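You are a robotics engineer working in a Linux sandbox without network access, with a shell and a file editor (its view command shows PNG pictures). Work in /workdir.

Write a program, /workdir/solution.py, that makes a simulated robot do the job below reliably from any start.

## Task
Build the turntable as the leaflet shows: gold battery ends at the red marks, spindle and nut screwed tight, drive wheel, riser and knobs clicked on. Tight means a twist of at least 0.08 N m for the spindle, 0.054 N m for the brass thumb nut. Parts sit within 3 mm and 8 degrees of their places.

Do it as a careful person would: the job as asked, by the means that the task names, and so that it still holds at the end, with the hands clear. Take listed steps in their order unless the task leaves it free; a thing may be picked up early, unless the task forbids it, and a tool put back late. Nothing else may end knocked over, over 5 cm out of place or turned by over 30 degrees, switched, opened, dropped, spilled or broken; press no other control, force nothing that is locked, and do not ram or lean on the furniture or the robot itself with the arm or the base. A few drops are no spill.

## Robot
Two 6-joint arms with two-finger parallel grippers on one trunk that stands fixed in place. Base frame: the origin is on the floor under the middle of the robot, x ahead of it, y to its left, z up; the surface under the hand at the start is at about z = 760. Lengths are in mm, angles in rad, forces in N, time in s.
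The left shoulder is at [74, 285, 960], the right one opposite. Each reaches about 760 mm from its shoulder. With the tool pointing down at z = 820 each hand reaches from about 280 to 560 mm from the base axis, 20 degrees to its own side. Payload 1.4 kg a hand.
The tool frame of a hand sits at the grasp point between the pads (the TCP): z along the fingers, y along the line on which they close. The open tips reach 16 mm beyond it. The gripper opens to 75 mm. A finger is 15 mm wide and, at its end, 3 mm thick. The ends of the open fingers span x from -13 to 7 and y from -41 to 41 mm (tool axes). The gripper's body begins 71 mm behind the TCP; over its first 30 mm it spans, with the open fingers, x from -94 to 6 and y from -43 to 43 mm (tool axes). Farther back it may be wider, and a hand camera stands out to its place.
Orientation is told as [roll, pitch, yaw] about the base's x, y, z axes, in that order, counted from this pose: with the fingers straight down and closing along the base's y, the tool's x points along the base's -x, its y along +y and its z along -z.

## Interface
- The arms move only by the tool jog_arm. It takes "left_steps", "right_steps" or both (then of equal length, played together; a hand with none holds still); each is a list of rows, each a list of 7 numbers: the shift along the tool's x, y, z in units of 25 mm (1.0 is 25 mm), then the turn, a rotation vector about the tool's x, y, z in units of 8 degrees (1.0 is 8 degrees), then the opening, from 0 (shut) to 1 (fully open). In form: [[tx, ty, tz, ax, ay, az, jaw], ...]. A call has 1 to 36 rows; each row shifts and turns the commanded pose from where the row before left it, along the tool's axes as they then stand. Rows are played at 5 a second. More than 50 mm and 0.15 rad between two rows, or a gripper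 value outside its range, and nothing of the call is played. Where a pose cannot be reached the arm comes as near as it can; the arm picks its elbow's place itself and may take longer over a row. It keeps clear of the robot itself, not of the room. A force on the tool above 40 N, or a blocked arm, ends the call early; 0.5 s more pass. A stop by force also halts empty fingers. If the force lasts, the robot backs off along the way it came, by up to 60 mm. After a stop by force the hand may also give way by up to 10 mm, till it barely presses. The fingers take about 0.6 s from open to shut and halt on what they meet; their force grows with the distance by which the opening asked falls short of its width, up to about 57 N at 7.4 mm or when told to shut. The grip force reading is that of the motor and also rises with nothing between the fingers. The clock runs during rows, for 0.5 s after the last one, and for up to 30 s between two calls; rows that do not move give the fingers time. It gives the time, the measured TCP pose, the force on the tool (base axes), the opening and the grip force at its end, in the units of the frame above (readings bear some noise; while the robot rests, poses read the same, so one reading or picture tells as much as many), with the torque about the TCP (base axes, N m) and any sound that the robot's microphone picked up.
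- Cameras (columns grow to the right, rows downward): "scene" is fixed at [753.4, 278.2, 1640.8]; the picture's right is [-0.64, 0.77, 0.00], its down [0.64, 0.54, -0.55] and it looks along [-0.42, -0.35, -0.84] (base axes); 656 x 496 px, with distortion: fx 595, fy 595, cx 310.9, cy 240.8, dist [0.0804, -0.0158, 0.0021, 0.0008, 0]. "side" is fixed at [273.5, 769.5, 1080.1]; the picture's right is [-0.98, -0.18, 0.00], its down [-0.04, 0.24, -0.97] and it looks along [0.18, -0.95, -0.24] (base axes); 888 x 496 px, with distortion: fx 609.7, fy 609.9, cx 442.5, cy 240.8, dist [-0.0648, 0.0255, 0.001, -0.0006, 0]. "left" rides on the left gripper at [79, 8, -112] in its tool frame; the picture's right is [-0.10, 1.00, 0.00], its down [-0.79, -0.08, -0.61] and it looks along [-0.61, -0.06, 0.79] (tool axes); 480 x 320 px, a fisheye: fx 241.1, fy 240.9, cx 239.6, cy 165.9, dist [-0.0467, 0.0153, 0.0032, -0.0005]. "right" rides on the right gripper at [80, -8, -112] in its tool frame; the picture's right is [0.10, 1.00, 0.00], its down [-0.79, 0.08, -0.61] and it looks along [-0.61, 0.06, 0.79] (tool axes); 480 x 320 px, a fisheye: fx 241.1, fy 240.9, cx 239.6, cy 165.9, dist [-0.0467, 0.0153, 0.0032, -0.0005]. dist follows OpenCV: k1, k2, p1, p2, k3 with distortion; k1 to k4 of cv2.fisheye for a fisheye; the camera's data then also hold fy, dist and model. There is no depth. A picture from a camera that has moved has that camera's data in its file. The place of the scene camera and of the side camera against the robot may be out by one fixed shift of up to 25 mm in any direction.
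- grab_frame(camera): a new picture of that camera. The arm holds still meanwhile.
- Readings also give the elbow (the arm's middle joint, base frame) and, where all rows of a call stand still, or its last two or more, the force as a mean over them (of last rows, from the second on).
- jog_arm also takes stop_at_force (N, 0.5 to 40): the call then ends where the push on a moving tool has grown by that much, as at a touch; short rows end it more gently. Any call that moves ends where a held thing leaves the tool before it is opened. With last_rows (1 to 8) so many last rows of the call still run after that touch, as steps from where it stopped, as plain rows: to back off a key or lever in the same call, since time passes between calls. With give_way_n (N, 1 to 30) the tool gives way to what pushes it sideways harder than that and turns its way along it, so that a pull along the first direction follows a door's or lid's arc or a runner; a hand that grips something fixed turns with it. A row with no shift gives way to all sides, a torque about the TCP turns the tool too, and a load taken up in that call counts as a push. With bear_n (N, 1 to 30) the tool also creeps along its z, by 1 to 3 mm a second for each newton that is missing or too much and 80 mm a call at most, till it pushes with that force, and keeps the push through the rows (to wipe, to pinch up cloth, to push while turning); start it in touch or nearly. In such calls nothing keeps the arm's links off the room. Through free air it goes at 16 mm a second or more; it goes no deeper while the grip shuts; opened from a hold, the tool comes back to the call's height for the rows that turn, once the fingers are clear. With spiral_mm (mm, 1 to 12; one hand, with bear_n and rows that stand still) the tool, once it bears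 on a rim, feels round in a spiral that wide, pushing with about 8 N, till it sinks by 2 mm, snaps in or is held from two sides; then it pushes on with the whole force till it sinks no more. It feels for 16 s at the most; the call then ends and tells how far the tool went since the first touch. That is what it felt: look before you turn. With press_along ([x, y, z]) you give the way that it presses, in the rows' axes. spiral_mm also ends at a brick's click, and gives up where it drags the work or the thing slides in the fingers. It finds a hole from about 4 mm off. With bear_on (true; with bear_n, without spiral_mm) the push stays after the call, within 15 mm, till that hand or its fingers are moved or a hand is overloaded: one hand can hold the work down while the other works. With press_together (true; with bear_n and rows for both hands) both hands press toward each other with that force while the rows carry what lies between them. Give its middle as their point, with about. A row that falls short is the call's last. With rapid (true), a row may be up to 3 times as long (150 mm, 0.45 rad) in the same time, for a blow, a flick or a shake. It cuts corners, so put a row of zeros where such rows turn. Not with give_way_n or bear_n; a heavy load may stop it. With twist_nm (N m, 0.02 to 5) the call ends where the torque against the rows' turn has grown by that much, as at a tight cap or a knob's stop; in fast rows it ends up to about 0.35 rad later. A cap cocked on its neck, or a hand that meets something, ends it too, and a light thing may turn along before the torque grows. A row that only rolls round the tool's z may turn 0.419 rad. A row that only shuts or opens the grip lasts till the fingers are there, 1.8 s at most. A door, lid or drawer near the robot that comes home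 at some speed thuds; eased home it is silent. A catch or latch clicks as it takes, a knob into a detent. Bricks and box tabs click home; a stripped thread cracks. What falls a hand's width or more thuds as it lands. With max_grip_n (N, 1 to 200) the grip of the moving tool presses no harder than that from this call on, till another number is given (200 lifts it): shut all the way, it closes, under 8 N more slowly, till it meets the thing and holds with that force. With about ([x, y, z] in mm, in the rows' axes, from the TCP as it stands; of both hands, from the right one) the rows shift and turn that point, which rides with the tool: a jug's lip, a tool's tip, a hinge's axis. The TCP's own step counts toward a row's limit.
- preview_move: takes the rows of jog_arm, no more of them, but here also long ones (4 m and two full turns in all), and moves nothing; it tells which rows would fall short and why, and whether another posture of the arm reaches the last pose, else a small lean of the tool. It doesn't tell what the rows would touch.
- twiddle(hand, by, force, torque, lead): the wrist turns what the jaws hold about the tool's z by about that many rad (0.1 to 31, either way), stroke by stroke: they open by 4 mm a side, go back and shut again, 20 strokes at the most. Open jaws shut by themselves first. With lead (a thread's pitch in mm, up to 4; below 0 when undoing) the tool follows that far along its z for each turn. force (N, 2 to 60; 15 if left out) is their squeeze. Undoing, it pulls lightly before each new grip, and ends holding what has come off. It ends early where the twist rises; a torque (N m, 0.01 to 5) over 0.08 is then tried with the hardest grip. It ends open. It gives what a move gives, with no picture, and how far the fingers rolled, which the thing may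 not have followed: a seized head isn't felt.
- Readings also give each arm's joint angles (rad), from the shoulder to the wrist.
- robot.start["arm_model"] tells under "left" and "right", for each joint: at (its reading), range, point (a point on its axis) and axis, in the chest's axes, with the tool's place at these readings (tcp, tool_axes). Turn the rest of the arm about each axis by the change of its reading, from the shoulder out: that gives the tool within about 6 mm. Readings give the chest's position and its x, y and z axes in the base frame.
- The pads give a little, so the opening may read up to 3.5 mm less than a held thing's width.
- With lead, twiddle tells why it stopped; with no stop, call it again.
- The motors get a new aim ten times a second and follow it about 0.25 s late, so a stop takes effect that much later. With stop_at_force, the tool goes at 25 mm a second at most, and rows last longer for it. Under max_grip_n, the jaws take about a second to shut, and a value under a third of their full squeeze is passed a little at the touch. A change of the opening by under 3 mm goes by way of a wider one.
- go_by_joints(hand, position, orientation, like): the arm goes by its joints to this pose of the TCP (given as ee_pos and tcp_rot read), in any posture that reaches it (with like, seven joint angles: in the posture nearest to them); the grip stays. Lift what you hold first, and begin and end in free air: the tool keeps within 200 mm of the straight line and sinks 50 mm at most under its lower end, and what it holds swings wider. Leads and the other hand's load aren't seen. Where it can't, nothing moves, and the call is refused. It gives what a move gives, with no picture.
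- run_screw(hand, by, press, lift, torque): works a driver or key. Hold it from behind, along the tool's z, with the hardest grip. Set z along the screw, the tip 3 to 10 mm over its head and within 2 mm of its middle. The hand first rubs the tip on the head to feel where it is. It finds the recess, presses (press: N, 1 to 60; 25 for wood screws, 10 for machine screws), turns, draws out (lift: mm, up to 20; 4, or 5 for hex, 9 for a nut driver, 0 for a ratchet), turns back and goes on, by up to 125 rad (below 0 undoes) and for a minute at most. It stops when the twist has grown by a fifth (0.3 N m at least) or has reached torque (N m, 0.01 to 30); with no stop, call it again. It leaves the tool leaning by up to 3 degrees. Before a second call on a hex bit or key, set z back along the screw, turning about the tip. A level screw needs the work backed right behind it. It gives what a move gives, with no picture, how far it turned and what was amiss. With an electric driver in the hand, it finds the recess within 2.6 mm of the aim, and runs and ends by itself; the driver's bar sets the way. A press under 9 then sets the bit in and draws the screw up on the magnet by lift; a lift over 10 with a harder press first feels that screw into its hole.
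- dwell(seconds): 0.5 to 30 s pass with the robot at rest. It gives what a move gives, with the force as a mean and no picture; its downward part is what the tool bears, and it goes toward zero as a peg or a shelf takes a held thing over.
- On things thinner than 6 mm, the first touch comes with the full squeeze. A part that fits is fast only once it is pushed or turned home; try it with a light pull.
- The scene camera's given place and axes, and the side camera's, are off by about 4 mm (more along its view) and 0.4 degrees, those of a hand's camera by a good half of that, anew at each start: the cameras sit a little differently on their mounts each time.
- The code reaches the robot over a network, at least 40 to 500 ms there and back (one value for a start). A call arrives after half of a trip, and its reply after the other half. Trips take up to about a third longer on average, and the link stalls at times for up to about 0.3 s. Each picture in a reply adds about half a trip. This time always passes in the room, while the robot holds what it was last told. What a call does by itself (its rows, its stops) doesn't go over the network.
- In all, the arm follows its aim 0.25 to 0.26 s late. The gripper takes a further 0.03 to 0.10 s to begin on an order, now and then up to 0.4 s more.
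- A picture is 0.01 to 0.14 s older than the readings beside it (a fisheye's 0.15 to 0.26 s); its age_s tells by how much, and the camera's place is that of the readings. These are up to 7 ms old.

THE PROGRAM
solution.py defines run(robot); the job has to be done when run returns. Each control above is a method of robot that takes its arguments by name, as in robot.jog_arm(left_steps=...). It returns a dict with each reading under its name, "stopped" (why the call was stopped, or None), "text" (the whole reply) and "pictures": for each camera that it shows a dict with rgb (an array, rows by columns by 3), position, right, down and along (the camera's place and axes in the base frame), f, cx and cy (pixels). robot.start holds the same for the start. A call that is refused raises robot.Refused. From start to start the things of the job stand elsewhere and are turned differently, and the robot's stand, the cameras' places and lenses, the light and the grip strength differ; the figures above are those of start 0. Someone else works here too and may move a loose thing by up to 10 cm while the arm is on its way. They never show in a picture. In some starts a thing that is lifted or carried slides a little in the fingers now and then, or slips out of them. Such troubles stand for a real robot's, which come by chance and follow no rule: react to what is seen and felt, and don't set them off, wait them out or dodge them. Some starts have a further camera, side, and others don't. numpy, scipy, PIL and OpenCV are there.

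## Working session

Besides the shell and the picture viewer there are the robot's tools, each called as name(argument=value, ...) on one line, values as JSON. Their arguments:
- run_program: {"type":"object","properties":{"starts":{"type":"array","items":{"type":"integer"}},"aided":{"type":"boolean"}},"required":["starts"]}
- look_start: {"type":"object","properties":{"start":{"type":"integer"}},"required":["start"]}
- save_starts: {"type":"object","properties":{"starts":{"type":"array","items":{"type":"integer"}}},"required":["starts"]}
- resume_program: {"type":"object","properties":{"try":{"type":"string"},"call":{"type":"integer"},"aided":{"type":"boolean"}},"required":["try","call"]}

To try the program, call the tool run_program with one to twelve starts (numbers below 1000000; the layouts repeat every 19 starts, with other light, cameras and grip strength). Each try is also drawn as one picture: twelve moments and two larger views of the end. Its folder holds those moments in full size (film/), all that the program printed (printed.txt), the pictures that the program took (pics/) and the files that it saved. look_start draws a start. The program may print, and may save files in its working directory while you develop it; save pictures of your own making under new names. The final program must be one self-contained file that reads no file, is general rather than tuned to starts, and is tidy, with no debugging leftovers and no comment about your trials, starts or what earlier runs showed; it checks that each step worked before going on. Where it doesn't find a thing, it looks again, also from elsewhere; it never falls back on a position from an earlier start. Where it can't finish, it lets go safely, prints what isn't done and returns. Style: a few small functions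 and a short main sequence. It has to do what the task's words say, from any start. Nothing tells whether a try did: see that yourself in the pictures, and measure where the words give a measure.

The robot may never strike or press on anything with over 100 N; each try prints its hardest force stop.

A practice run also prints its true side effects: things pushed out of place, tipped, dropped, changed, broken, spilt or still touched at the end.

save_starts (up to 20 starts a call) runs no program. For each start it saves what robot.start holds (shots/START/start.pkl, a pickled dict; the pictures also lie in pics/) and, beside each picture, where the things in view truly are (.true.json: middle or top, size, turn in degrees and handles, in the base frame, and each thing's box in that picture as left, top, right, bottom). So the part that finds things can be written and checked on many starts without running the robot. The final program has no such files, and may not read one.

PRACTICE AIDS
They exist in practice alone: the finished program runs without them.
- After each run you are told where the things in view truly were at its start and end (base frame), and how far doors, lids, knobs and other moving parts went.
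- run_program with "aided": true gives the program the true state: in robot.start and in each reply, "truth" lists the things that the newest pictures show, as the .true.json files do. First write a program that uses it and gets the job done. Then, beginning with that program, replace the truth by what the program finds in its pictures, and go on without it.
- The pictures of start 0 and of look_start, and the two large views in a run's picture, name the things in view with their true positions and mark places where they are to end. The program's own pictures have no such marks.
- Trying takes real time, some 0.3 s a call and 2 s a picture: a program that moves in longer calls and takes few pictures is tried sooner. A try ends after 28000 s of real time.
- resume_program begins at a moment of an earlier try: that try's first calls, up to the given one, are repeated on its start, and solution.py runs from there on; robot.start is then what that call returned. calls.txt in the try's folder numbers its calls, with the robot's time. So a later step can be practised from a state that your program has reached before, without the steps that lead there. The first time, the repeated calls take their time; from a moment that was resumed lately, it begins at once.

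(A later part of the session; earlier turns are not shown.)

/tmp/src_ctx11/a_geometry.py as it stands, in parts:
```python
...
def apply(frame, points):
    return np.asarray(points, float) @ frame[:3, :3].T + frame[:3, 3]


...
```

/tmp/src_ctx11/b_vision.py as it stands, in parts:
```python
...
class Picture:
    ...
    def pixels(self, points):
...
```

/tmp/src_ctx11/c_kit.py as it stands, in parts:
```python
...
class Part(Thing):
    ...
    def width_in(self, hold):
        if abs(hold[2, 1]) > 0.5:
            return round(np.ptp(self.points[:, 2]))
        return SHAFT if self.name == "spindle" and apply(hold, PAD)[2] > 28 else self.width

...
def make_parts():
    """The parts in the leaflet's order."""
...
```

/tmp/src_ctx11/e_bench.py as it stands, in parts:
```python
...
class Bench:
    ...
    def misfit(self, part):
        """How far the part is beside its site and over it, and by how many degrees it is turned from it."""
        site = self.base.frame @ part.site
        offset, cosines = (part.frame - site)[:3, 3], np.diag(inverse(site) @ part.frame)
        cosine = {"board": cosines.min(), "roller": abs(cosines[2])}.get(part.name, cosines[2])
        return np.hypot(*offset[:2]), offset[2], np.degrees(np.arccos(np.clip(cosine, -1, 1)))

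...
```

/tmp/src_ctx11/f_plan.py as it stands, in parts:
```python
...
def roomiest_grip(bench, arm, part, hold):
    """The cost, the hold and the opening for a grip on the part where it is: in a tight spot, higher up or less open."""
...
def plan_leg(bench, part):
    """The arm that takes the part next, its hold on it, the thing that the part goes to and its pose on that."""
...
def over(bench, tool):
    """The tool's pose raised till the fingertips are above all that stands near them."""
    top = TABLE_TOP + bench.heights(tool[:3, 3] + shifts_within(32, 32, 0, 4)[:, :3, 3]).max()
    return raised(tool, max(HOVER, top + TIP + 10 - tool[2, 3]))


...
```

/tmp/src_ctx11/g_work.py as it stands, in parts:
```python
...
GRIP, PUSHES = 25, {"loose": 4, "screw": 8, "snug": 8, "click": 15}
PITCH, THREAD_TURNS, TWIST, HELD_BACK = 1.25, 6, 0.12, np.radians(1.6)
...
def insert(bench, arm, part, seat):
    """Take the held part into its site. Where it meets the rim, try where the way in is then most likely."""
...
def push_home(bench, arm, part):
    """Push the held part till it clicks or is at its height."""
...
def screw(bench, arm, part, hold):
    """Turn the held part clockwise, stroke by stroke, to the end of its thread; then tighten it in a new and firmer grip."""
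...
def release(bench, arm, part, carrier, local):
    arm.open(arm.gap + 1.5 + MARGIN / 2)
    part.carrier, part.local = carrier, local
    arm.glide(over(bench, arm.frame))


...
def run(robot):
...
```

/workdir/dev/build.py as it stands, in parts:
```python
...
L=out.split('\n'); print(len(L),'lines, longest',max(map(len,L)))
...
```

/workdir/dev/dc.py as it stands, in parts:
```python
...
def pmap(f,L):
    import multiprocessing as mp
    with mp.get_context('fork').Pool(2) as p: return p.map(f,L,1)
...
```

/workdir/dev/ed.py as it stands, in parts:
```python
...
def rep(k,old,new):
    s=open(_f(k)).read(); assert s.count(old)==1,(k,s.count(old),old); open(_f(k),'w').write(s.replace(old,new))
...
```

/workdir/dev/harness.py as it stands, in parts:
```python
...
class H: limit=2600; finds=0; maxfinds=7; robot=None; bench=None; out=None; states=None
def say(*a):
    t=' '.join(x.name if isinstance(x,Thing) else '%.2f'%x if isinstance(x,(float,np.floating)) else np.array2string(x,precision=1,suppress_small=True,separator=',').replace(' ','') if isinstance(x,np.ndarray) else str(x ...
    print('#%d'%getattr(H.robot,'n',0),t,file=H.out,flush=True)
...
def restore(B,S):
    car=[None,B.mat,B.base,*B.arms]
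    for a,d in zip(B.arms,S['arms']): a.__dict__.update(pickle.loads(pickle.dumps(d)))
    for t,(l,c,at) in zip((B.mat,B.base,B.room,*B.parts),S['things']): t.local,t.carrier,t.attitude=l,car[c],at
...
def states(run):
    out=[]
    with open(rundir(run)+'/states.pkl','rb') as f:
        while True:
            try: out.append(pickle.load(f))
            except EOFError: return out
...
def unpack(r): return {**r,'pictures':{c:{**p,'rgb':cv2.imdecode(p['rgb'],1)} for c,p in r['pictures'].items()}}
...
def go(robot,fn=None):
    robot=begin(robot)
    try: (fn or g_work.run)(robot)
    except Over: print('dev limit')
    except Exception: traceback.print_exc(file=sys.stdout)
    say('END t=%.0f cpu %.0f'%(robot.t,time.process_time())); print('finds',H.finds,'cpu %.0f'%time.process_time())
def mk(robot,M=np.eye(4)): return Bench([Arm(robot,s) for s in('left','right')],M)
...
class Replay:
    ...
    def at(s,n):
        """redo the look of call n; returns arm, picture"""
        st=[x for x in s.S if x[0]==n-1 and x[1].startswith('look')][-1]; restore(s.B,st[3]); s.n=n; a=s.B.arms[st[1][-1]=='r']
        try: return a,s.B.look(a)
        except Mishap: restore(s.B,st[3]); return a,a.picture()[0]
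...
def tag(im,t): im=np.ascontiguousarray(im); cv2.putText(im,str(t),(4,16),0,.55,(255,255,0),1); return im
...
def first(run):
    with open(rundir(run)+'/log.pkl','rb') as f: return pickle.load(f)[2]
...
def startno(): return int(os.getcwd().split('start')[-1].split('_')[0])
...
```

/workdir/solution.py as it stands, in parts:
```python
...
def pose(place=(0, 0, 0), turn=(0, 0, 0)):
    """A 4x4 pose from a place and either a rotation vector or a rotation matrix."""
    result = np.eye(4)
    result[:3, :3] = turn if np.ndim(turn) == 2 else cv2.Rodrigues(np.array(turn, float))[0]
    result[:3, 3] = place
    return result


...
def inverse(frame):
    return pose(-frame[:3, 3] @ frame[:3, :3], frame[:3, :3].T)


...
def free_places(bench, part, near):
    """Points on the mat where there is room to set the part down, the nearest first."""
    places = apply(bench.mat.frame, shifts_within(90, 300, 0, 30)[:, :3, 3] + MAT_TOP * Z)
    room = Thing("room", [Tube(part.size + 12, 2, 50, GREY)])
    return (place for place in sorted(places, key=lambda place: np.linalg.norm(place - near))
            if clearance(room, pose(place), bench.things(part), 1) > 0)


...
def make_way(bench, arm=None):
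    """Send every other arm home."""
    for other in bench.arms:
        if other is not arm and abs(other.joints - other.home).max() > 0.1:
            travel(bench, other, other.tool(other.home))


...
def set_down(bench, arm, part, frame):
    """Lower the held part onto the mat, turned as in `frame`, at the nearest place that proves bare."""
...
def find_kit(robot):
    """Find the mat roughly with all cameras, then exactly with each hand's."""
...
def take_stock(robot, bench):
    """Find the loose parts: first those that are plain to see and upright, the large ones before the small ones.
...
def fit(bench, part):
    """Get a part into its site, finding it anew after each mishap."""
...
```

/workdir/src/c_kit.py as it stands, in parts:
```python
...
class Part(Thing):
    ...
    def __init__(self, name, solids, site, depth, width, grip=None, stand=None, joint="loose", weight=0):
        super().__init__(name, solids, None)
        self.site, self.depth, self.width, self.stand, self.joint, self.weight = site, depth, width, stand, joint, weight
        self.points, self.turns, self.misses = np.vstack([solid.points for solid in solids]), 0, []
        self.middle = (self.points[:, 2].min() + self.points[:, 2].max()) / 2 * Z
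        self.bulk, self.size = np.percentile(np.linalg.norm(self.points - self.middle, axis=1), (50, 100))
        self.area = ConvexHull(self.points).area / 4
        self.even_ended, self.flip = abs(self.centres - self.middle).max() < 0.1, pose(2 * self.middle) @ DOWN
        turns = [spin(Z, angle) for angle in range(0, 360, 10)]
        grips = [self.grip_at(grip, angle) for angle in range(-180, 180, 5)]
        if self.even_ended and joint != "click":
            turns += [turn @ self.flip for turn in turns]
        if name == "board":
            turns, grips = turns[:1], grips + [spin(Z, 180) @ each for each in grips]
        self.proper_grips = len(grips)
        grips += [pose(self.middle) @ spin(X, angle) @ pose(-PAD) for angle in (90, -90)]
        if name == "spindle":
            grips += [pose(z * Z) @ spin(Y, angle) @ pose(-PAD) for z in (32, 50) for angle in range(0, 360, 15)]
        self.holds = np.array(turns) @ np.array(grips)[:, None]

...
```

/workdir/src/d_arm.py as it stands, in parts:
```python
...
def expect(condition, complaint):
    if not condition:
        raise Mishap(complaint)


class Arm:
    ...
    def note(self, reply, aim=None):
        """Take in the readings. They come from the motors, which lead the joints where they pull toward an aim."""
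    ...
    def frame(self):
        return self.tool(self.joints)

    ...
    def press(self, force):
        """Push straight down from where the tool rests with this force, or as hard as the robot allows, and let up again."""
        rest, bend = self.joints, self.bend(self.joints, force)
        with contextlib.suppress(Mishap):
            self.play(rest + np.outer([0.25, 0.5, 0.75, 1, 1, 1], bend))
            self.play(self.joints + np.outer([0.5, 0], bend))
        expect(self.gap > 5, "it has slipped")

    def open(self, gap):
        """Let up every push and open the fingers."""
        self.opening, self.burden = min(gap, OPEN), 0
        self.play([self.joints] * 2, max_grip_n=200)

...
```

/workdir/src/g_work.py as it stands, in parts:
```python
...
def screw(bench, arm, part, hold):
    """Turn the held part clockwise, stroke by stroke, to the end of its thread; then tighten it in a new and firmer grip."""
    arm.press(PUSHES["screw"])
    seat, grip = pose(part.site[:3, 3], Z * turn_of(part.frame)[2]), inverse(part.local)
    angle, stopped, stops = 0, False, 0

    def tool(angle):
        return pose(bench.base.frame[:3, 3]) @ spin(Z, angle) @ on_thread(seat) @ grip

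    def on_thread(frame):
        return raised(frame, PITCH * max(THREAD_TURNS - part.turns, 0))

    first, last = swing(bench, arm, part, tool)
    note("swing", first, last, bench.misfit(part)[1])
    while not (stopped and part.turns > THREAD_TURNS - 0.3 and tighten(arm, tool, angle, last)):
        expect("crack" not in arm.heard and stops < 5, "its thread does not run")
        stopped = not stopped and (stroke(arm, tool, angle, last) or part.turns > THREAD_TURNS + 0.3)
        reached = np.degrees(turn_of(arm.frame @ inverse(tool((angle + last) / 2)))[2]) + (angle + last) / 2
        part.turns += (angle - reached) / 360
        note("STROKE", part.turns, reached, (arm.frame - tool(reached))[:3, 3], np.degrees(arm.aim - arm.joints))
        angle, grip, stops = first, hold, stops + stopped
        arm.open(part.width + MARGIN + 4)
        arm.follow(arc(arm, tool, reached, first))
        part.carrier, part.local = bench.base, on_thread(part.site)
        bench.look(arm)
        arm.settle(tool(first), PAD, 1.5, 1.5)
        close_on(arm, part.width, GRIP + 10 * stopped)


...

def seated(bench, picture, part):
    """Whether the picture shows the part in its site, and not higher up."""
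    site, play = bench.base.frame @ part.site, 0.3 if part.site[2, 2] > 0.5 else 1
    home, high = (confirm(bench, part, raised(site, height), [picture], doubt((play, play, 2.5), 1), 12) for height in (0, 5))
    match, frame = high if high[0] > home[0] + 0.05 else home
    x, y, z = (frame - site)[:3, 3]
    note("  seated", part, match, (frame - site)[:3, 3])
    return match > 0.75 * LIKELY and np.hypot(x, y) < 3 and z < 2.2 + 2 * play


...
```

```bash
cd /workdir; sed -n 250,310p src/e_bench.py; sed -n 1,85p src/f_plan.py
```

```text
def search(bench, part, pictures, least, loyalty=0.0):
    """Look for a part all over some pictures, with so much favour for its believed place; tells whether it was found."""
    for picture in pictures:
        picture.mark_oddities(bench.screens(part))
    berths = [raised(bench.base.frame @ part.site, height) for height in (0, 4, 8)]
    berths += [] if part.stand is None else [bench.mat.frame @ part.stand]
    fits = [best_fit(bench, part, [frame], best_views(bench, pictures, frame[:3, 3])) for frame in berths]
    for place in hunches(bench, part, pictures):
        views = best_views(bench, pictures, apply(bench.mat.frame, place))
        match, frame = best_fit(bench, part, likely_poses(bench, part, views[:2], place), views)
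        fits.append((match - max(np.linalg.norm(off_mat(place)) - 80, 0) / 150, frame))
        if match > PLAIN and not loyalty:
            break
    if loyalty:
        fits = [(match - loyalty * (np.linalg.norm(apply(frame - part.frame, part.middle)) > 25), frame) for match, frame in fits]
    match, frame = max(fits, key=lambda fit: fit[0])
    if match > least:
        part.carrier, part.frame = None, frame
    return match > least


def spot(bench, picture, part, reach):
    """Find just where a part rests that should be within reach of its believed place; tells whether it is there."""
    around = pose(apply(part.frame, part.middle))
    angles = range(-20, 21, 5) if reach > 3 and (part.name == "board" or abs(part.frame[2, 2]) < 0.9) else [0]
    slides = around @ np.vstack([shifts_within(reach, reach, 0, 1.2) @ spin(Z, angle) for angle in angles]) @ inverse(around)
    slide = slides[Edges(picture, [part], bench.screens(part)).scores(slides, 1.2).argmax()]
    kept, slid = (confirm(bench, part, start, [picture], SLIDING, 12) for start in (part.frame, slide @ part.frame))
    match, frame = slid if slid[0] > kept[0] + 0.08 else kept
    if match > LIKELY:
        part.frame = frame
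    return match > LIKELY


def find_hole(bench, part, pictures):
    """The ends of a knob or the wheel differ only in the hole: turn it round if the ends that the pictures show say so."""
    votes, face = 0, shifts_within(5, 5, 0, 1)[:, :3, 3].reshape(11, 11, 3)
    out = np.linalg.norm(face, axis=2)
    for picture in pictures:
        if spot(bench, picture, part, 2.5):
            facing = unit(apply(inverse(part.frame), picture.frame[:3, 3]) - part.middle)[2]
            shades = picture.sample(picture.pixels(apply(part.frame, face + 2 * (facing > 0) * part.middle)), picture.rgb).sum(2)
            centre, rim = (np.percentile(shades[ring], 20) for ring in (out < 2.5, abs(out - 5) < 0.5))
            votes += facing ** 3 * (min(centre / rim, 1) - 0.88)
            note("  hole", facing, centre / rim)
    if votes < 0:
        part.frame = part.frame @ part.flip


def spot_in_hand(bench, picture, part):
    """Find whether a held part has slid down between the pads or turned about them; tells whether it is still there."""
    tool, believed = part.carrier.frame, part.frame
    ways = np.array([np.r_[Z, 0, 0, 0], np.r_[np.cross(tool[:3, 1], believed[:3, 3] - apply(tool, PAD)), tool[:3, 1]] / 20])
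    slips = np.array([raised(tool @ pose(PAD) @ spin(Y, angle) @ pose(-PAD) @ inverse(tool), rise)
                      for angle in range(-30, 31, 3) for rise in range(-12, 7)])
    slip = slips[Edges(picture, [part], bench.things()).scores(slips, 1.2).argmax()]
    kept, _ = confirm(bench, part, believed, [picture], doubt(0.1, 0.1), 12)
    match, frame = confirm(bench, part, slip @ believed, [picture], ways.T @ ways, 12)
    if match > kept + 0.22:
        part.frame = frame
    return max(match, kept) > 0.6 * LIKELY
from e_bench import *


# ---------------------------------------------------------------- planning

HOVER, MARGIN, EASY = 28, 12, 9


def effort(arm, tools, lift=0):
    """How awkward the arm finds these tool poses and the same ones lifted; infinite where it cannot take them."""
    tilt = np.degrees(np.arccos(-tools[..., 2, 2].clip(-1, 1)))
    cost, down = np.full(tilt.shape, np.inf, np.float32), tilt < 62
    cost[down] = 1 + (tilt[down] / 25) ** 2 + 0.8 * arm.strain(tools[down]) + 0.2 * arm.strain(raised(tools[down], lift))
    return cost


def crowding(tool, gap, obstacles):
    """The cost of the hand's nearness to other things; infinite where it would meet them."""
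    fingers = clearance(make_hand(gap), tool, obstacles, 5)
    body = clearance(make_hand(gap, True), tool, obstacles, 18) - 5
    return 2 / (fingers + 0.2) + 8 / body - 1 if min(fingers, body) > 0 else np.inf


def own_room(arm, tool, gap):
    """How near the hand comes to the robot's stand where the arm itself takes that to be, up to 15 mm."""
    return min(clearance(make_hand(gap, body), forward(arm.solve(tool)), [arm.stand], 15) for body in (False, True))


def hindrance(bench, arm, tool, gap, obstacles):
    """The cost of crowding, and more where the arm shies away from the robot's stand or that hides the fingers' work."""
    eye = (raised(tool, HOVER) @ arm.mount)[:3, 3]
    hidden = np.isfinite(trace([bench.stand], eye, unit(tool[None, :3, 3] - eye))[0][0])
    return crowding(tool, gap, obstacles) + (15 - own_room(arm, tool, gap)) ** 2 / 12 + 6 * hidden


def roomiest_grip(bench, arm, part, hold):
    """The cost, the hold and the opening for a grip on the part where it is: in a tight spot, higher up or less open."""
    width, obstacles, best = part.width_in(hold), bench.obstacles(part), (np.inf, hold, OPEN)
    for cost, rise, margin in ((0, 0, MARGIN), (3, 0, MARGIN // 2), (5, 2.5, MARGIN), (8, 2.5, MARGIN // 2)):
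        tool = raised(part.frame @ hold, rise)
        if cost < best[0] and np.isfinite(crowding(tool, width, obstacles)):
            cost += hindrance(bench, arm, tool, width + margin, obstacles)
            best = min(best, (cost, inverse(part.frame) @ tool, width + margin), key=lambda grip: grip[0])
    return best


def cheapest_route(bench, part, stops):
    """The cheapest way to take a part from the first stop to the second, set down at others between where that helps.

    Gives the cost, and for the first leg the arm, the stop where it ends and the holds at both of its ends."""
    checked, obstacles, grips = set(), bench.obstacles(part), len(part.holds)
    lifts = [HOVER, HOVER + part.depth] + [HOVER] * len(stops)
    costs = np.array([np.vstack([effort(arm, stop @ part.holds, lift) for arm in bench.arms]) for stop, lift in zip(stops, lifts)])
    makeshift = np.arange(2 * grips) % grips >= part.proper_grips
    costs[:, makeshift] += 3
    costs[1, makeshift] = np.inf
    if part.joint == "screw":
        costs[1] += 60 / (costs[1] < EASY).sum(1, keepdims=True).clip(1)
    graph = np.zeros((len(stops) + 2 * grips,) * 2)
    while True:
        graph[:len(stops), len(stops):] = costs.min(2)
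        total, after = dijkstra(graph, False, 1, True)
        if np.isinf(total[0]):
            return np.inf, None, None, None, None
        stop, visits = 0, []
        while stop != 1:
            grip, ends = after[stop] - len(stops), (stop, after[after[stop]])
            visits += [(end, grip, costs[end, grip].argmin()) for end in ends]
            stop = ends[1]
        holds = [part.holds[grip % grips, turn] for _, grip, turn in visits]
        if checked.issuperset(visits):
            return total[0], bench.arms[visits[0][1] // grips], visits[1][0], *holds[:2]
        for visit, hold in zip(visits, holds):
            stop, arm = visit[0], bench.arms[visit[1] // grips]
            if visit not in checked and stop == 0:
                costs[visit] += roomiest_grip(bench, arm, part, hold)[0]
            elif visit not in checked:
                gap = part.width_in(hold) + (MARGIN // 2 if stop == 1 else MARGIN)
                costs[visit] += hindrance(bench, arm, stops[stop] @ hold, gap, obstacles)
        checked.update(visits)


def free_places(bench, part, near):
    """Points on the mat where there is room to set the part down, the nearest first."""
    places = apply(bench.mat.frame, shifts_within(90, 300, 0, 30)[:, :3, 3] + MAT_TOP * Z)
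```

```bash
cd /workdir/dev; cat > t103.py <<'E'
from harness import *
R=Replay('028_start2021'); H.out=open(os.devnull,'w'); ims=[]
for n in (786,791,803,805,807,812,815,819):
    a,p=R.at(n); part=R.B.parts[13]
    u=p.pixels(apply(part.frame,part.middle)[None])[0].astype(int)
    rgb=np.asarray(list(unpack(R.L[n][2])['pictures'].values())[0]['rgb'])
    c=np.pad(rgb,((40,40),(40,40),(0,0)))[u[1]:u[1]+80,u[0]:u[0]+80]
    ims.append(tag(cv2.resize(c,None,fx=4,fy=4,interpolation=cv2.INTER_CUBIC),n))
cv2.imwrite('/workdir/v/a.png',np.vstack([np.hstack(ims[:4]),np.hstack(ims[4:])])[...,::-1])
E
python t103.py; cat t92.py
```

```text
"""planner on drop cases"""
from dc import *
C=allcases()
def route(B,p,n=4):
    s=''
    for _ in range(n):
        H.robot.t=0; t=time.process_time()
        try: arm,hold,target,seat=plan_leg(B,p)
        except Mishap: return s+' FAIL %.0fs'%(time.process_time()-t),False
        c,h,o=roomiest_grip(B,arm,p,hold); F=target.frame@seat
        s+=' [%s%s %s c%.0f m%d -> %s %s T%.0f %.0fs]'%(arm.side[0],' ends'*int(abs(hold[2,1])>.5),ang(p.frame@hold),c,o-p.width_in(hold),target.name,ang(F@hold),np.degrees(np.arccos(F[2,2].clip(-1,1))),time.process_time()-t)
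        if target is B.base: return s,True
        p.carrier=None; p.frame=F
    return s,False
def one(k):
    B,p,P,F=case(C[k]); p.carrier=None; p.frame=F; s,ok=route(B,p)
    return '%2d %-7s %3d %s%s'%(k,p.name,C[k][5][1],apply(inverse(B.base.frame)@F,p.middle).round().astype(int),s),ok
if __name__=='__main__':
    R=pmap(one,[int(a) for a in sys.argv[1:]] or range(len(C)))
    for s,ok in R:
        if not ok or 'mat' in s: print(s)
    print(sum(r[1] for r in R),len(R))Traceback (most recent call last):
  File "/workdir/dev/t103.py", line 4, in <module>
    a,p=R.at(n); part=R.B.parts[13]
        ~~~~^^^
  File "/workdir/dev/harness.py", line 131, in at
    try: return a,s.B.look(a)
                  ~~~~~~~~^^^
  File "/workdir/dev/harness.py", line 56, in w
    try: r=fn(*a,**k)
           ~~^^^^^^^^
  File "/workdir/src/e_bench.py", line 65, in look
    picture, before = arm.picture()
                      ~~~~~~~~~~~^^
  File "/workdir/src/d_arm.py", line 159, in picture
    data = self.grab_at_rest()
  File "/workdir/src/d_arm.py", line 154, in grab_at_rest
    self.note(self.robot.dwell(seconds=0.5), self.aim)
              ^^^^^^^^^^^^^^^^
AttributeError: 'Replay' object has no attribute 'dwell'
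```

View /workdir/v/a.png

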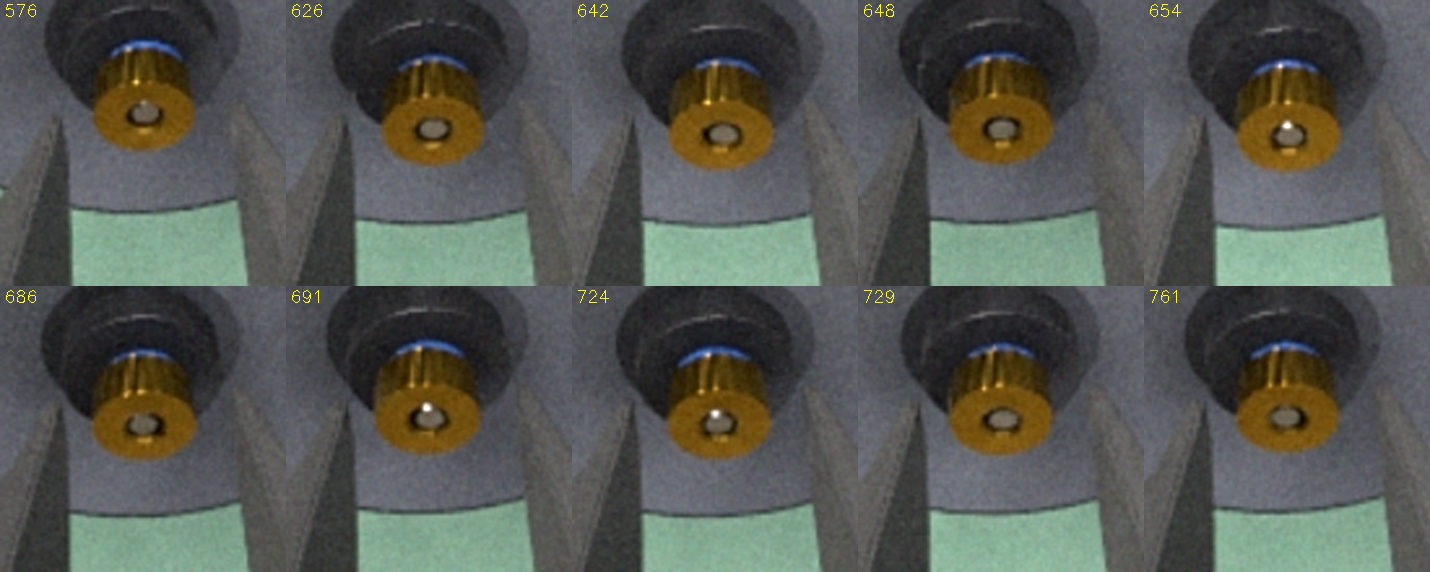

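```bash
cd /workdir/dev; sed -i 's/^R=Replay/Arm.grab_at_rest=lambda s:s.robot.grab_frame(camera=s.side)["pictures"][s.side]\nR=Replay/' t103.py; python t103.py
```

```text
(no output)
```

View /workdir/v/a.png

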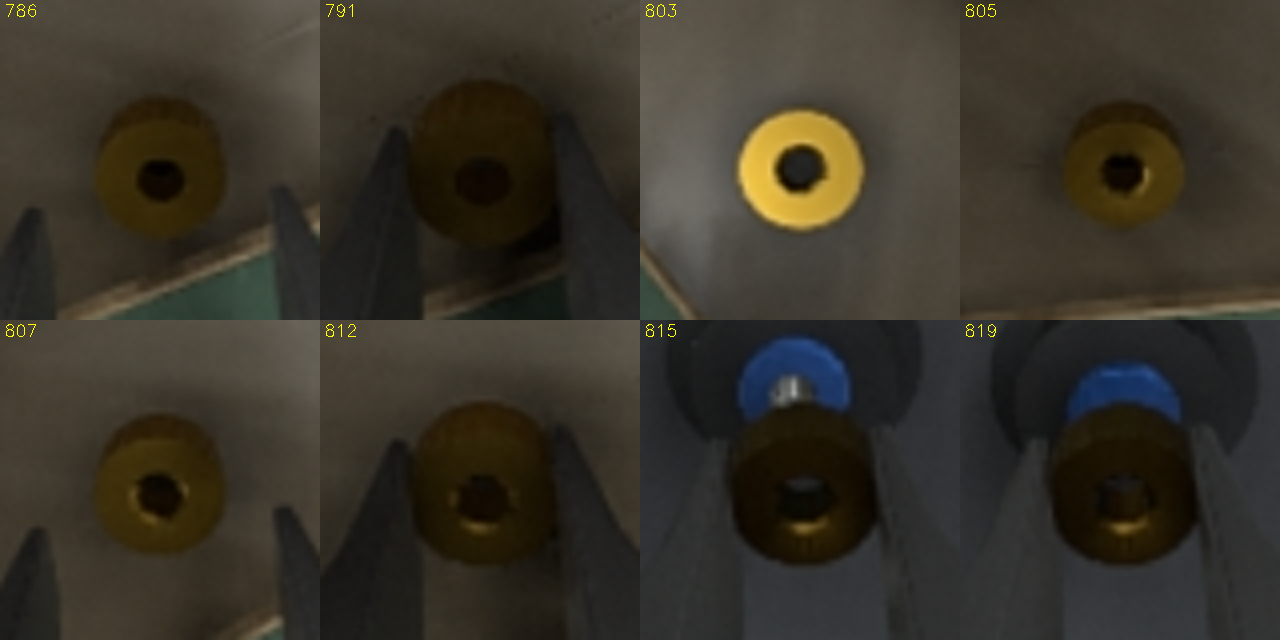

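```bash
cd /workdir/dev; cat ed.py; cat > /tmp/e1.py <<'E'
import sys; sys.path.insert(0,'/workdir/dev')
from ed import *
rep('c','''if self.even_ended and joint != "click":''','''if self.even_ended and joint == "loose":''')
rep('g','''    arm.press(PUSHES["screw"])
    seat, grip =''','''    seat, grip =''')
rep('g','''expect("crack" not in arm.heard and stops < 5, "its thread does not run")''','''expect("crack" not in arm.heard and stops < 5 and part.turns < 2.5 * THREAD_TURNS, "its thread does not run")''')
rep('g','''        if part.joint == "screw":
            screw(bench, arm, part, hold)
        else:
            push_home(bench, arm, part)
        release(bench, arm, part, bench.base, part.site)
''','''        fasten(bench, arm, part, hold)
''')
rep('g','''def seated(bench''','''def fasten(bench, arm, part, hold):
    """Push or screw the held part home and let go of it.

    A nut that sinks further than its thread should let it is upside down: it is left loose, to be turned over."""
    if part.joint == "screw":
        arm.press(PUSHES["screw"])
        note("ON THREAD", part, bench.misfit(part)[1], part.turns)
        if part.even_ended and bench.misfit(part)[1] < 5 - 2 * part.turns:
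            return release(bench, arm, part, None, bench.base.frame @ part.site @ part.flip)
        screw(bench, arm, part, hold)
    else:
        push_home(bench, arm, part)
    release(bench, arm, part, bench.base, part.site)


def seated(bench''')
E
python /tmp/e1.py; diff -r /tmp/src_ctx11 ../src -x __pycache__
cat > t104.py <<'E'
from dc import *
def route(B,p,n=5):
    s=''
    for _ in range(n):
        H.robot.t=0; t=time.process_time()
        try: arm,hold,target,seat=plan_leg(B,p)
        except Mishap: return s+' FAIL %.0fs'%(time.process_time()-t),False
        c,h,o=roomiest_grip(B,arm,p,hold); F=target.frame@seat
        s+=' [%s%s %s c%.0f m%d -> %s %s T%.0f %.0fs]'%(arm.side[0],' ends'*int(abs(hold[2,1])>.5),ang(p.frame@hold),c,o-p.width_in(hold),target.name,ang(F@hold),np.degrees(np.arccos(F[2,2].clip(-1,1))),time.process_time()-t)
        if target is B.base: return s,True
        p.carrier=None; p.frame=F
    return s,False
def one(run):
    class R: start=first(run); n=0; t=0
    H.robot=R; H.out=open(os.devnull,'w'); B=mk(R); S=[x for x in states(run) if x[1]=='plan' and x[2]==13]
    if not S: return run
    restore(B,S[0][3]); p=B.parts[13]; a=route(B,p)[0]; p.carrier=None; p.frame=B.base.frame@p.site@p.flip
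    return run[-12:]+str(B.base.frame[:2,3].round())+a+'\n    '+route(B,p)[0]
if __name__=='__main__':
    print([(p.name,p.even_ended,p.holds.shape) for p in make_parts()][3:])
    for r in pmap(one,sorted(glob.glob('/workdir/runs/02[89]_start1*'))): print(r)
E
time python t104.py
```

```text
"""tiny edit helpers"""
import glob
def _f(k): return glob.glob('/workdir/src/%s_*.py'%k)[0] if len(k)==1 else '/workdir/'+k
def rep(k,old,new):
    s=open(_f(k)).read(); assert s.count(old)==1,(k,s.count(old),old); open(_f(k),'w').write(s.replace(old,new))
def fn(k,name,new):
    """replace a whole def/class by name"""
    import ast
    s=open(_f(k)).read(); N=[n for n in ast.walk(ast.parse(s)) if isinstance(n,(ast.FunctionDef,ast.ClassDef)) and n.name==name]; assert len(N)==1,(name,len(N))
    L=s.split('\n'); n=N[0]; a=min([n.lineno]+[d.lineno for d in n.decorator_list])-1; b=n.end_lineno
    if not new.strip():
        while b<len(L) and not L[b].strip(): b+=1
    L[a:b]=new.strip('\n').split('\n') if new.strip() else []; open(_f(k),'w').write('\n'.join(L))
diff -r -x __pycache__ /tmp/src_ctx11/c_kit.py ../src/c_kit.py
85c85
<         if self.even_ended and joint != "click":
---
>         if self.even_ended and joint == "loose":
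diff -r -x __pycache__ /tmp/src_ctx11/g_work.py ../src/g_work.py
170d169
<     arm.press(PUSHES["screw"])
183c182
<         expect("crack" not in arm.heard and stops < 5, "its thread does not run")
---
>         expect("crack" not in arm.heard and stops < 5 and part.turns < 2.5 * THREAD_TURNS, "its thread does not run")
223a223,237
> def fasten(bench, arm, part, hold):
>     """Push or screw the held part home and let go of it.
> 
>     A nut that sinks further than its thread should let it is upside down: it is left loose, to be turned over."""
>     if part.joint == "screw":
>         arm.press(PUSHES["screw"])
>         note("ON THREAD", part, bench.misfit(part)[1], part.turns)
>         if part.even_ended and bench.misfit(part)[1] < 5 - 2 * part.turns:
>             return release(bench, arm, part, None, bench.base.frame @ part.site @ part.flip)
>         screw(bench, arm, part, hold)
>     else:
>         push_home(bench, arm, part)
>     release(bench, arm, part, bench.base, part.site)
> 
> 
248,252c262
<         if part.joint == "screw":
<             screw(bench, arm, part, hold)
<         else:
<             push_home(bench, arm, part)
<         release(bench, arm, part, bench.base, part.site)
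---
>         fasten(bench, arm, part, hold)
[('roller', np.True_, (74, 72, 4, 4)), ('battery', np.False_, (74, 36, 4, 4)), ('battery', np.False_, (74, 36, 4, 4)), ('board', np.False_, (146, 1, 4, 4)), ('motor', np.False_, (74, 36, 4, 4)), ('wheel', np.True_, (74, 36, 4, 4)), ('spindle', np.False_, (122, 36, 4, 4)), ('bearing', np.True_, (74, 72, 4, 4)), ('platter', np.False_, (74, 36, 4, 4)), ('washer', np.True_, (74, 72, 4, 4)), ('nut', np.True_, (74, 36, 4, 4)), ('knob', np.True_, (74, 36, 4, 4)), ('knob', np.True_, (74, 36, 4, 4)), ('riser', np.False_, (74, 36, 4, 4))]
028_start117[412. 149.] [l (-5, 0) c0 m12 -> base (-5, 70) T0 0s]
     [l (-50, -130) c0 m12 -> mat (41, 45) T90 30s] [l (-35, 45) c0 m12 -> base (55, 30) T0 0s]
028_start119[573.  -3.] [l (40, -70) c0 m12 -> base (40, -30) T0 0s]
     [r (60, 30) c0 m12 -> mat (-31, -45) T90 5s] [r (-31, 135) c0 m12 -> base (60, 30) T0 1s]
028_start121[418. 149.] [l (-5, -20) c0 m12 -> base (-5, 70) T0 1s]
     [l (-50, -130) c0 m12 -> mat (41, 45) T90 35s] [l (-35, 45) c0 m12 -> base (55, 30) T0 0s]
028_start130[454. 113.] [l (10, -50) c0 m12 -> base (10, -30) T0 1s]
     [l (-45, 80) c0 m12 -> mat (45, 45) T90 16s] [l (-31, 45) c0 m12 -> base (60, -70) T0 0s]
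029_start133[460.  -1.] [l (15, 4) c0 m12 -> base (15, -36) T0 3s]
     [l (-45, -146) c0 m12 -> mat (45, -45) T90 10s] [r (-30, -45) c0 m12 -> base (60, 74) T0 1s]
029_start134[422.  44.] [l (0, -20) c0 m12 -> base (0, 59) T0 1s]
     [l (-45, -141) c0 m12 -> mat (45, 45) T90 19s] [l (-35, 45) c0 m12 -> base (55, 9) T0 1s]
029_start141[454.  -2.] [l (20, 80) c0 m12 -> base (20, -40) T0 1s]
     [l (-45, 70) c0 m12 -> mat (45, -45) T90 10s] [r (-35, -45) c0 m12 -> base (55, 60) T0 1s]
029_start142[400.   4.] [l (10, -90) c0 m12 -> base (10, -40) T0 2s]
     [r (-45, -70) c0 m12 -> mat (45, 45) T90 11s] [l (-35, 45) c0 m12 -> base (55, -80) T0 1s]
029_start143[400. 149.] [l (-5, 24) c0 m12 -> base (-5, -106) T0 2s]
     [l (-60, 84) c0 m12 -> mat (30, 90) T90 49s] [l (-35, 90) c0 m12 -> base (55, -76) T0 1s]
029_start144[460.  83.] [l (0, 0) c0 m12 -> base (0, -120) T0 0s]
     [l (-45, 80) c0 m12 -> mat (45, 45) T90 12s] [l (-35, 45) c0 m12 -> base (55, 20) T0 1s]
029_start148[407.   4.] [l (5, 0) c1 m12 -> base (5, -140) T0 4s]
     [r (-45, -70) c0 m12 -> mat (45, 45) T90 9s] [l (-35, 45) c0 m12 -> base (55, -80) T0 1s]
029_start151[466.  45.] [l (5, -4) c0 m12 -> base (5, -134) T0 1s]
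     [l (-50, -144) c0 m12 -> mat (40, 45) T90 12s] [l (-35, 45) c0 m12 -> base (55, -74) T0 0s]
real	2m6.197s
user	4m7.136s
sys	0m0.333s
```

```bash
cd /workdir; cat > dev/sol_flip.py <<'E'
import sys; sys.path.insert(0,'/workdir/dev')
from harness import *
class Done(BaseException): pass
def job(robot):
    H.limit=1750; B=find_kit(robot); take_stock(robot,B); p=B.parts[13]; site,ins=p.site,g_work.insert
    if startno()%19!=9:
        def insert(B,a,p,seat): set_down(B,a,p,B.base.frame@seat); raise Done
        p.site=inverse(B.base.frame)@pose(next(free_places(B,p,np.array([470,B.base.frame[1,3]+(140 if B.base.frame[1,3]<60 else -140),770]))))
        g_work.insert=insert; p.frame=p.frame@p.flip
        try: fit(B,p)
        except Done: pass
        p.site,g_work.insert=site,ins
    p.frame=p.frame@p.flip; say('PREPARED')
    for i in range(9,14): H.finds=0; fit(B,B.parts[i])
    make_way(B); print('done')
def run(robot): go(robot,job)
E
cp dev/sol_flip.py solution.py
```

```text
(no output)
```

run_program(starts=[5013,5000,5002,5006], aided=true)

```text
start 5013: the program ran to its end; ended at 1757 s after 902 calls; force stops 0; side effects: turn nut is still touched; picture: runs/037_start5013/film.png
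truly, at the start (base frame, mm): roller middle [532.0, -42.0, 783.0], turned -90.0 degrees; roller middle [532.0, -98.0, 783.0], turned -90.0 degrees; roller middle [532.0, -154.0, 783.0], turned -90.0 degrees; roller middle [532.0, -210.0, 783.0], turned -90.0 degrees; battery middle [378.0, -41.0, 779.0], turned -90.0 degrees; battery middle [378.0, -93.0, 779.0], turned -90.0 degrees; circuit board middle [456.0, -212.0, 784.0], turned -90.0 degrees; motor middle [284.0, -224.0, 772.0], turned 175.0 degrees; ball bearing middle [358.0, 240.0, 780.0], turned -90.0 degrees; turntable platter middle [480.0, 310.0, 782.0], turned -90.0 degrees; spacer washer middle [358.0, 295.0, 779.0], turned -90.0 degrees; drive wheel middle [472.0, -90.0, 774.0], turned -57.0 degrees; spindle middle [425.0, -173.0, 799.0], turned -5.0 degrees; brass thumb nut middle [278.0, 285.0, 766.0], turned -127.0 degrees; display riser middle [363.0, 466.0, 783.0], turned 62.0 degrees; control knob middle [282.0, -110.0, 767.0], turned -37.0 degrees
truly, at the end (base frame, mm): roller middle [532.0, -42.0, 783.0], turned -90.0 degrees; roller middle [532.0, -98.0, 783.0], turned -90.0 degrees; roller middle [532.0, -154.0, 783.0], turned -90.0 degrees; roller middle [532.0, -210.0, 783.0], turned -90.0 degrees; battery middle [378.0, -41.0, 779.0], turned -90.0 degrees; battery middle [378.0, -93.0, 779.0], turned -90.0 degrees; circuit board middle [456.0, -212.0, 784.0], turned -90.0 degrees; motor middle [288.0, -163.0, 772.0], turned 175.0 degrees; ball bearing middle [465.0, 107.0, 805.0], turned -94.0 degrees; turntable platter middle [466.0, 107.0, 812.0], turned -117.0 degrees; spacer washer middle [466.0, 106.0, 827.0], turned -48.0 degrees; drive wheel middle [472.0, -90.0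, 774.0], turned -57.0 degrees; spindle middle [466.0, 106.0, 810.0], turned -50.0 degrees; brass thumb nut middle [466.0, 106.0, 839.0], turned -49.0 degrees; display riser middle [363.0, 467.0, 783.0], turned 63.0 degrees; control knob middle [282.0, -110.0, 767.0], turned -37.0 degrees
dev limit
finds 5 cpu 527

start 5000: the program ran to its end; ended at 1751 s after 827 calls; force stops 0; side effects: none; picture: runs/037_start5000/film.png
truly, at the start (base frame, mm): roller middle [482.0, 8.0, 783.0], turned -90.0 degrees; roller middle [482.0, -48.0, 783.0], turned -90.0 degrees; roller middle [482.0, -104.0, 783.0], turned -90.0 degrees; roller middle [482.0, -160.0, 783.0], turned -90.0 degrees; battery middle [328.0, 9.0, 779.0], turned -90.0 degrees; battery middle [328.0, -43.0, 779.0], turned -90.0 degrees; circuit board middle [406.0, -162.0, 784.0], turned -90.0 degrees; motor middle [413.0, -258.0, 772.0], turned 170.0 degrees; ball bearing middle [308.0, 290.0, 780.0], turned -90.0 degrees; turntable platter middle [432.0, 369.0, 782.0], turned 19.0 degrees; spacer washer middle [308.0, 345.0, 779.0], turned -90.0 degrees; drive wheel middle [435.0, -41.0, 774.0], turned -18.0 degrees; spindle middle [408.0, -102.0, 801.0], turned -90.0 degrees; brass thumb nut middle [222.0, 295.0, 766.0], turned -24.0 degrees; display riser middle [242.0, 408.0, 777.0], turned 64.0 degrees; control knob middle [241.0, -132.0, 767.0], turned 166.0 degrees
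truly, at the end (base frame, mm): roller middle [482.0, 7.0, 783.0], turned -90.0 degrees; roller middle [482.0, -49.0, 783.0], turned -90.0 degrees; roller middle [482.0, -105.0, 783.0], turned -90.0 degrees; roller middle [482.0, -161.0, 783.0], turned -90.0 degrees; battery middle [328.0, 9.0, 779.0], turned -90.0 degrees; battery middle [328.0, -43.0, 779.0], turned -90.0 degrees; circuit board middle [406.0, -162.0, 784.0], turned -90.0 degrees; motor middle [413.0, -258.0, 772.0], turned 170.0 degrees; ball bearing middle [417.0, 150.0, 805.0], turned -137.0 degrees; turntable platter middle [417.0, 150.0, 812.0], turned -151.0 degrees; spacer washer middle [417.0, 150.0, 827.0], turned 28.0 degrees; drive wheel middle [435.0, -41.0, 774.0], turned -18.0 degrees; spindle middle [417.0, 150.0, 810.0], turned -72.0 degrees; brass thumb nut middle [417.0, 150.0, 835.0], turned -66.0 degrees; display riser middle [242.0, 408.0, 777.0], turned 64.0 degrees; control knob middle [241.0, -132.0, 767.0], turned 166.0 degrees
dev limit
finds 2 cpu 425

start 5002: the program ran to its end; ended at 1266 s after 606 calls; force stops 0; side effects: none; picture: runs/037_start5002/film.png
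truly, at the start (base frame, mm): roller middle [632.0, -142.0, 783.0], turned -90.0 degrees; roller middle [632.0, -198.0, 783.0], turned -90.0 degrees; roller middle [632.0, -254.0, 783.0], turned -90.0 degrees; roller middle [632.0, -310.0, 783.0], turned -90.0 degrees; battery middle [478.0, -141.0, 779.0], turned -90.0 degrees; battery middle [478.0, -193.0, 779.0], turned -90.0 degrees; circuit board middle [556.0, -312.0, 784.0], turned -90.0 degrees; motor middle [394.0, -108.0, 772.0], turned -49.0 degrees; ball bearing middle [458.0, 140.0, 780.0], turned -90.0 degrees; turntable platter middle [580.0, 210.0, 782.0], turned -90.0 degrees; spacer washer middle [458.0, 195.0, 779.0], turned -90.0 degrees; drive wheel middle [558.0, -197.0, 774.0], turned -90.0 degrees; spindle middle [535.0, -264.0, 799.0], turned -108.0 degrees; brass thumb nut middle [385.0, 288.0, 766.0], turned -61.0 degrees; display riser middle [514.0, 368.0, 783.0], turned -148.0 degrees; control knob middle [405.0, -162.0, 767.0], turned 70.0 degrees
truly, at the end (base frame, mm): roller middle [632.0, -142.0, 783.0], turned -90.0 degrees; roller middle [632.0, -198.0, 783.0], turned -90.0 degrees; roller middle [632.0, -254.0, 783.0], turned -90.0 degrees; roller middle [632.0, -310.0, 783.0], turned -90.0 degrees; battery middle [478.0, -141.0, 779.0], turned -90.0 degrees; battery middle [478.0, -193.0, 779.0], turned -90.0 degrees; circuit board middle [556.0, -312.0, 784.0], turned -90.0 degrees; motor middle [394.0, -108.0, 772.0], turned -49.0 degrees; ball bearing middle [566.0, 0.0, 805.0], turned -99.0 degrees; turntable platter middle [567.0, -1.0, 812.0], turned -111.0 degrees; spacer washer middle [567.0, -1.0, 827.0], turned -56.0 degrees; drive wheel middle [558.0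, -197.0, 774.0], turned -90.0 degrees; spindle middle [567.0, -1.0, 810.0], turned -77.0 degrees; brass thumb nut middle [567.0, -1.0, 836.0], turned 176.0 degrees; display riser middle [514.0, 369.0, 783.0], turned -148.0 degrees; control knob middle [405.0, -162.0, 767.0], turned 70.0 degrees
done
finds 0 cpu 265

start 5006: the program ran to its end; ended at 1288 s after 578 calls; force stops 0; side effects: none; picture: runs/037_start5006/film.png
truly, at the start (base frame, mm): roller middle [482.0, -142.0, 783.0], turned -90.0 degrees; roller middle [482.0, -198.0, 783.0], turned -90.0 degrees; roller middle [482.0, -254.0, 783.0], turned -90.0 degrees; roller middle [482.0, -310.0, 783.0], turned -90.0 degrees; battery middle [328.0, -141.0, 779.0], turned -90.0 degrees; battery middle [328.0, -193.0, 779.0], turned -90.0 degrees; circuit board middle [406.0, -312.0, 784.0], turned -90.0 degrees; motor middle [372.0, -384.0, 772.0], turned 111.0 degrees; ball bearing middle [308.0, 140.0, 780.0], turned -90.0 degrees; turntable platter middle [430.0, 210.0, 782.0], turned -90.0 degrees; spacer washer middle [308.0, 195.0, 779.0], turned -90.0 degrees; drive wheel middle [408.0, -197.0, 774.0], turned -90.0 degrees; spindle middle [439.0, -261.0, 799.0], turned 19.0 degrees; brass thumb nut middle [255.0, 183.0, 766.0], turned -132.0 degrees; display riser middle [308.0, 256.0, 786.0], turned -96.0 degrees; control knob middle [366.0, -270.0, 776.0], turned -19.0 degrees
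truly, at the end (base frame, mm): roller middle [482.0, -142.0, 783.0], turned -90.0 degrees; roller middle [482.0, -198.0, 783.0], turned -90.0 degrees; roller middle [482.0, -254.0, 783.0], turned -90.0 degrees; roller middle [482.0, -310.0, 783.0], turned -90.0 degrees; battery middle [328.0, -141.0, 779.0], turned -90.0 degrees; battery middle [328.0, -193.0, 779.0], turned -90.0 degrees; circuit board middle [406.0, -312.0, 784.0], turned -90.0 degrees; motor middle [372.0, -384.0, 772.0], turned 111.0 degrees; ball bearing middle [417.0, 0.0, 805.0], turned 101.0 degrees; turntable platter middle [417.0, 0.0, 812.0], turned -120.0 degrees; spacer washer middle [417.0, 0.0, 827.0], turned -5.0 degrees; drive wheel middle [408.0, -197.0, 774.0], turned -90.0 degrees; spindle middle [417.0, 0.0, 810.0], turned 49.0 degrees; brass thumb nut middle [417.0, 0.0, 836.0], turned -103.0 degrees; display riser middle [308.0, 256.0, 786.0], turned -96.0 degrees; control knob middle [366.0, -270.0, 776.0], turned -19.0 degrees
done
finds 1 cpu 370
```

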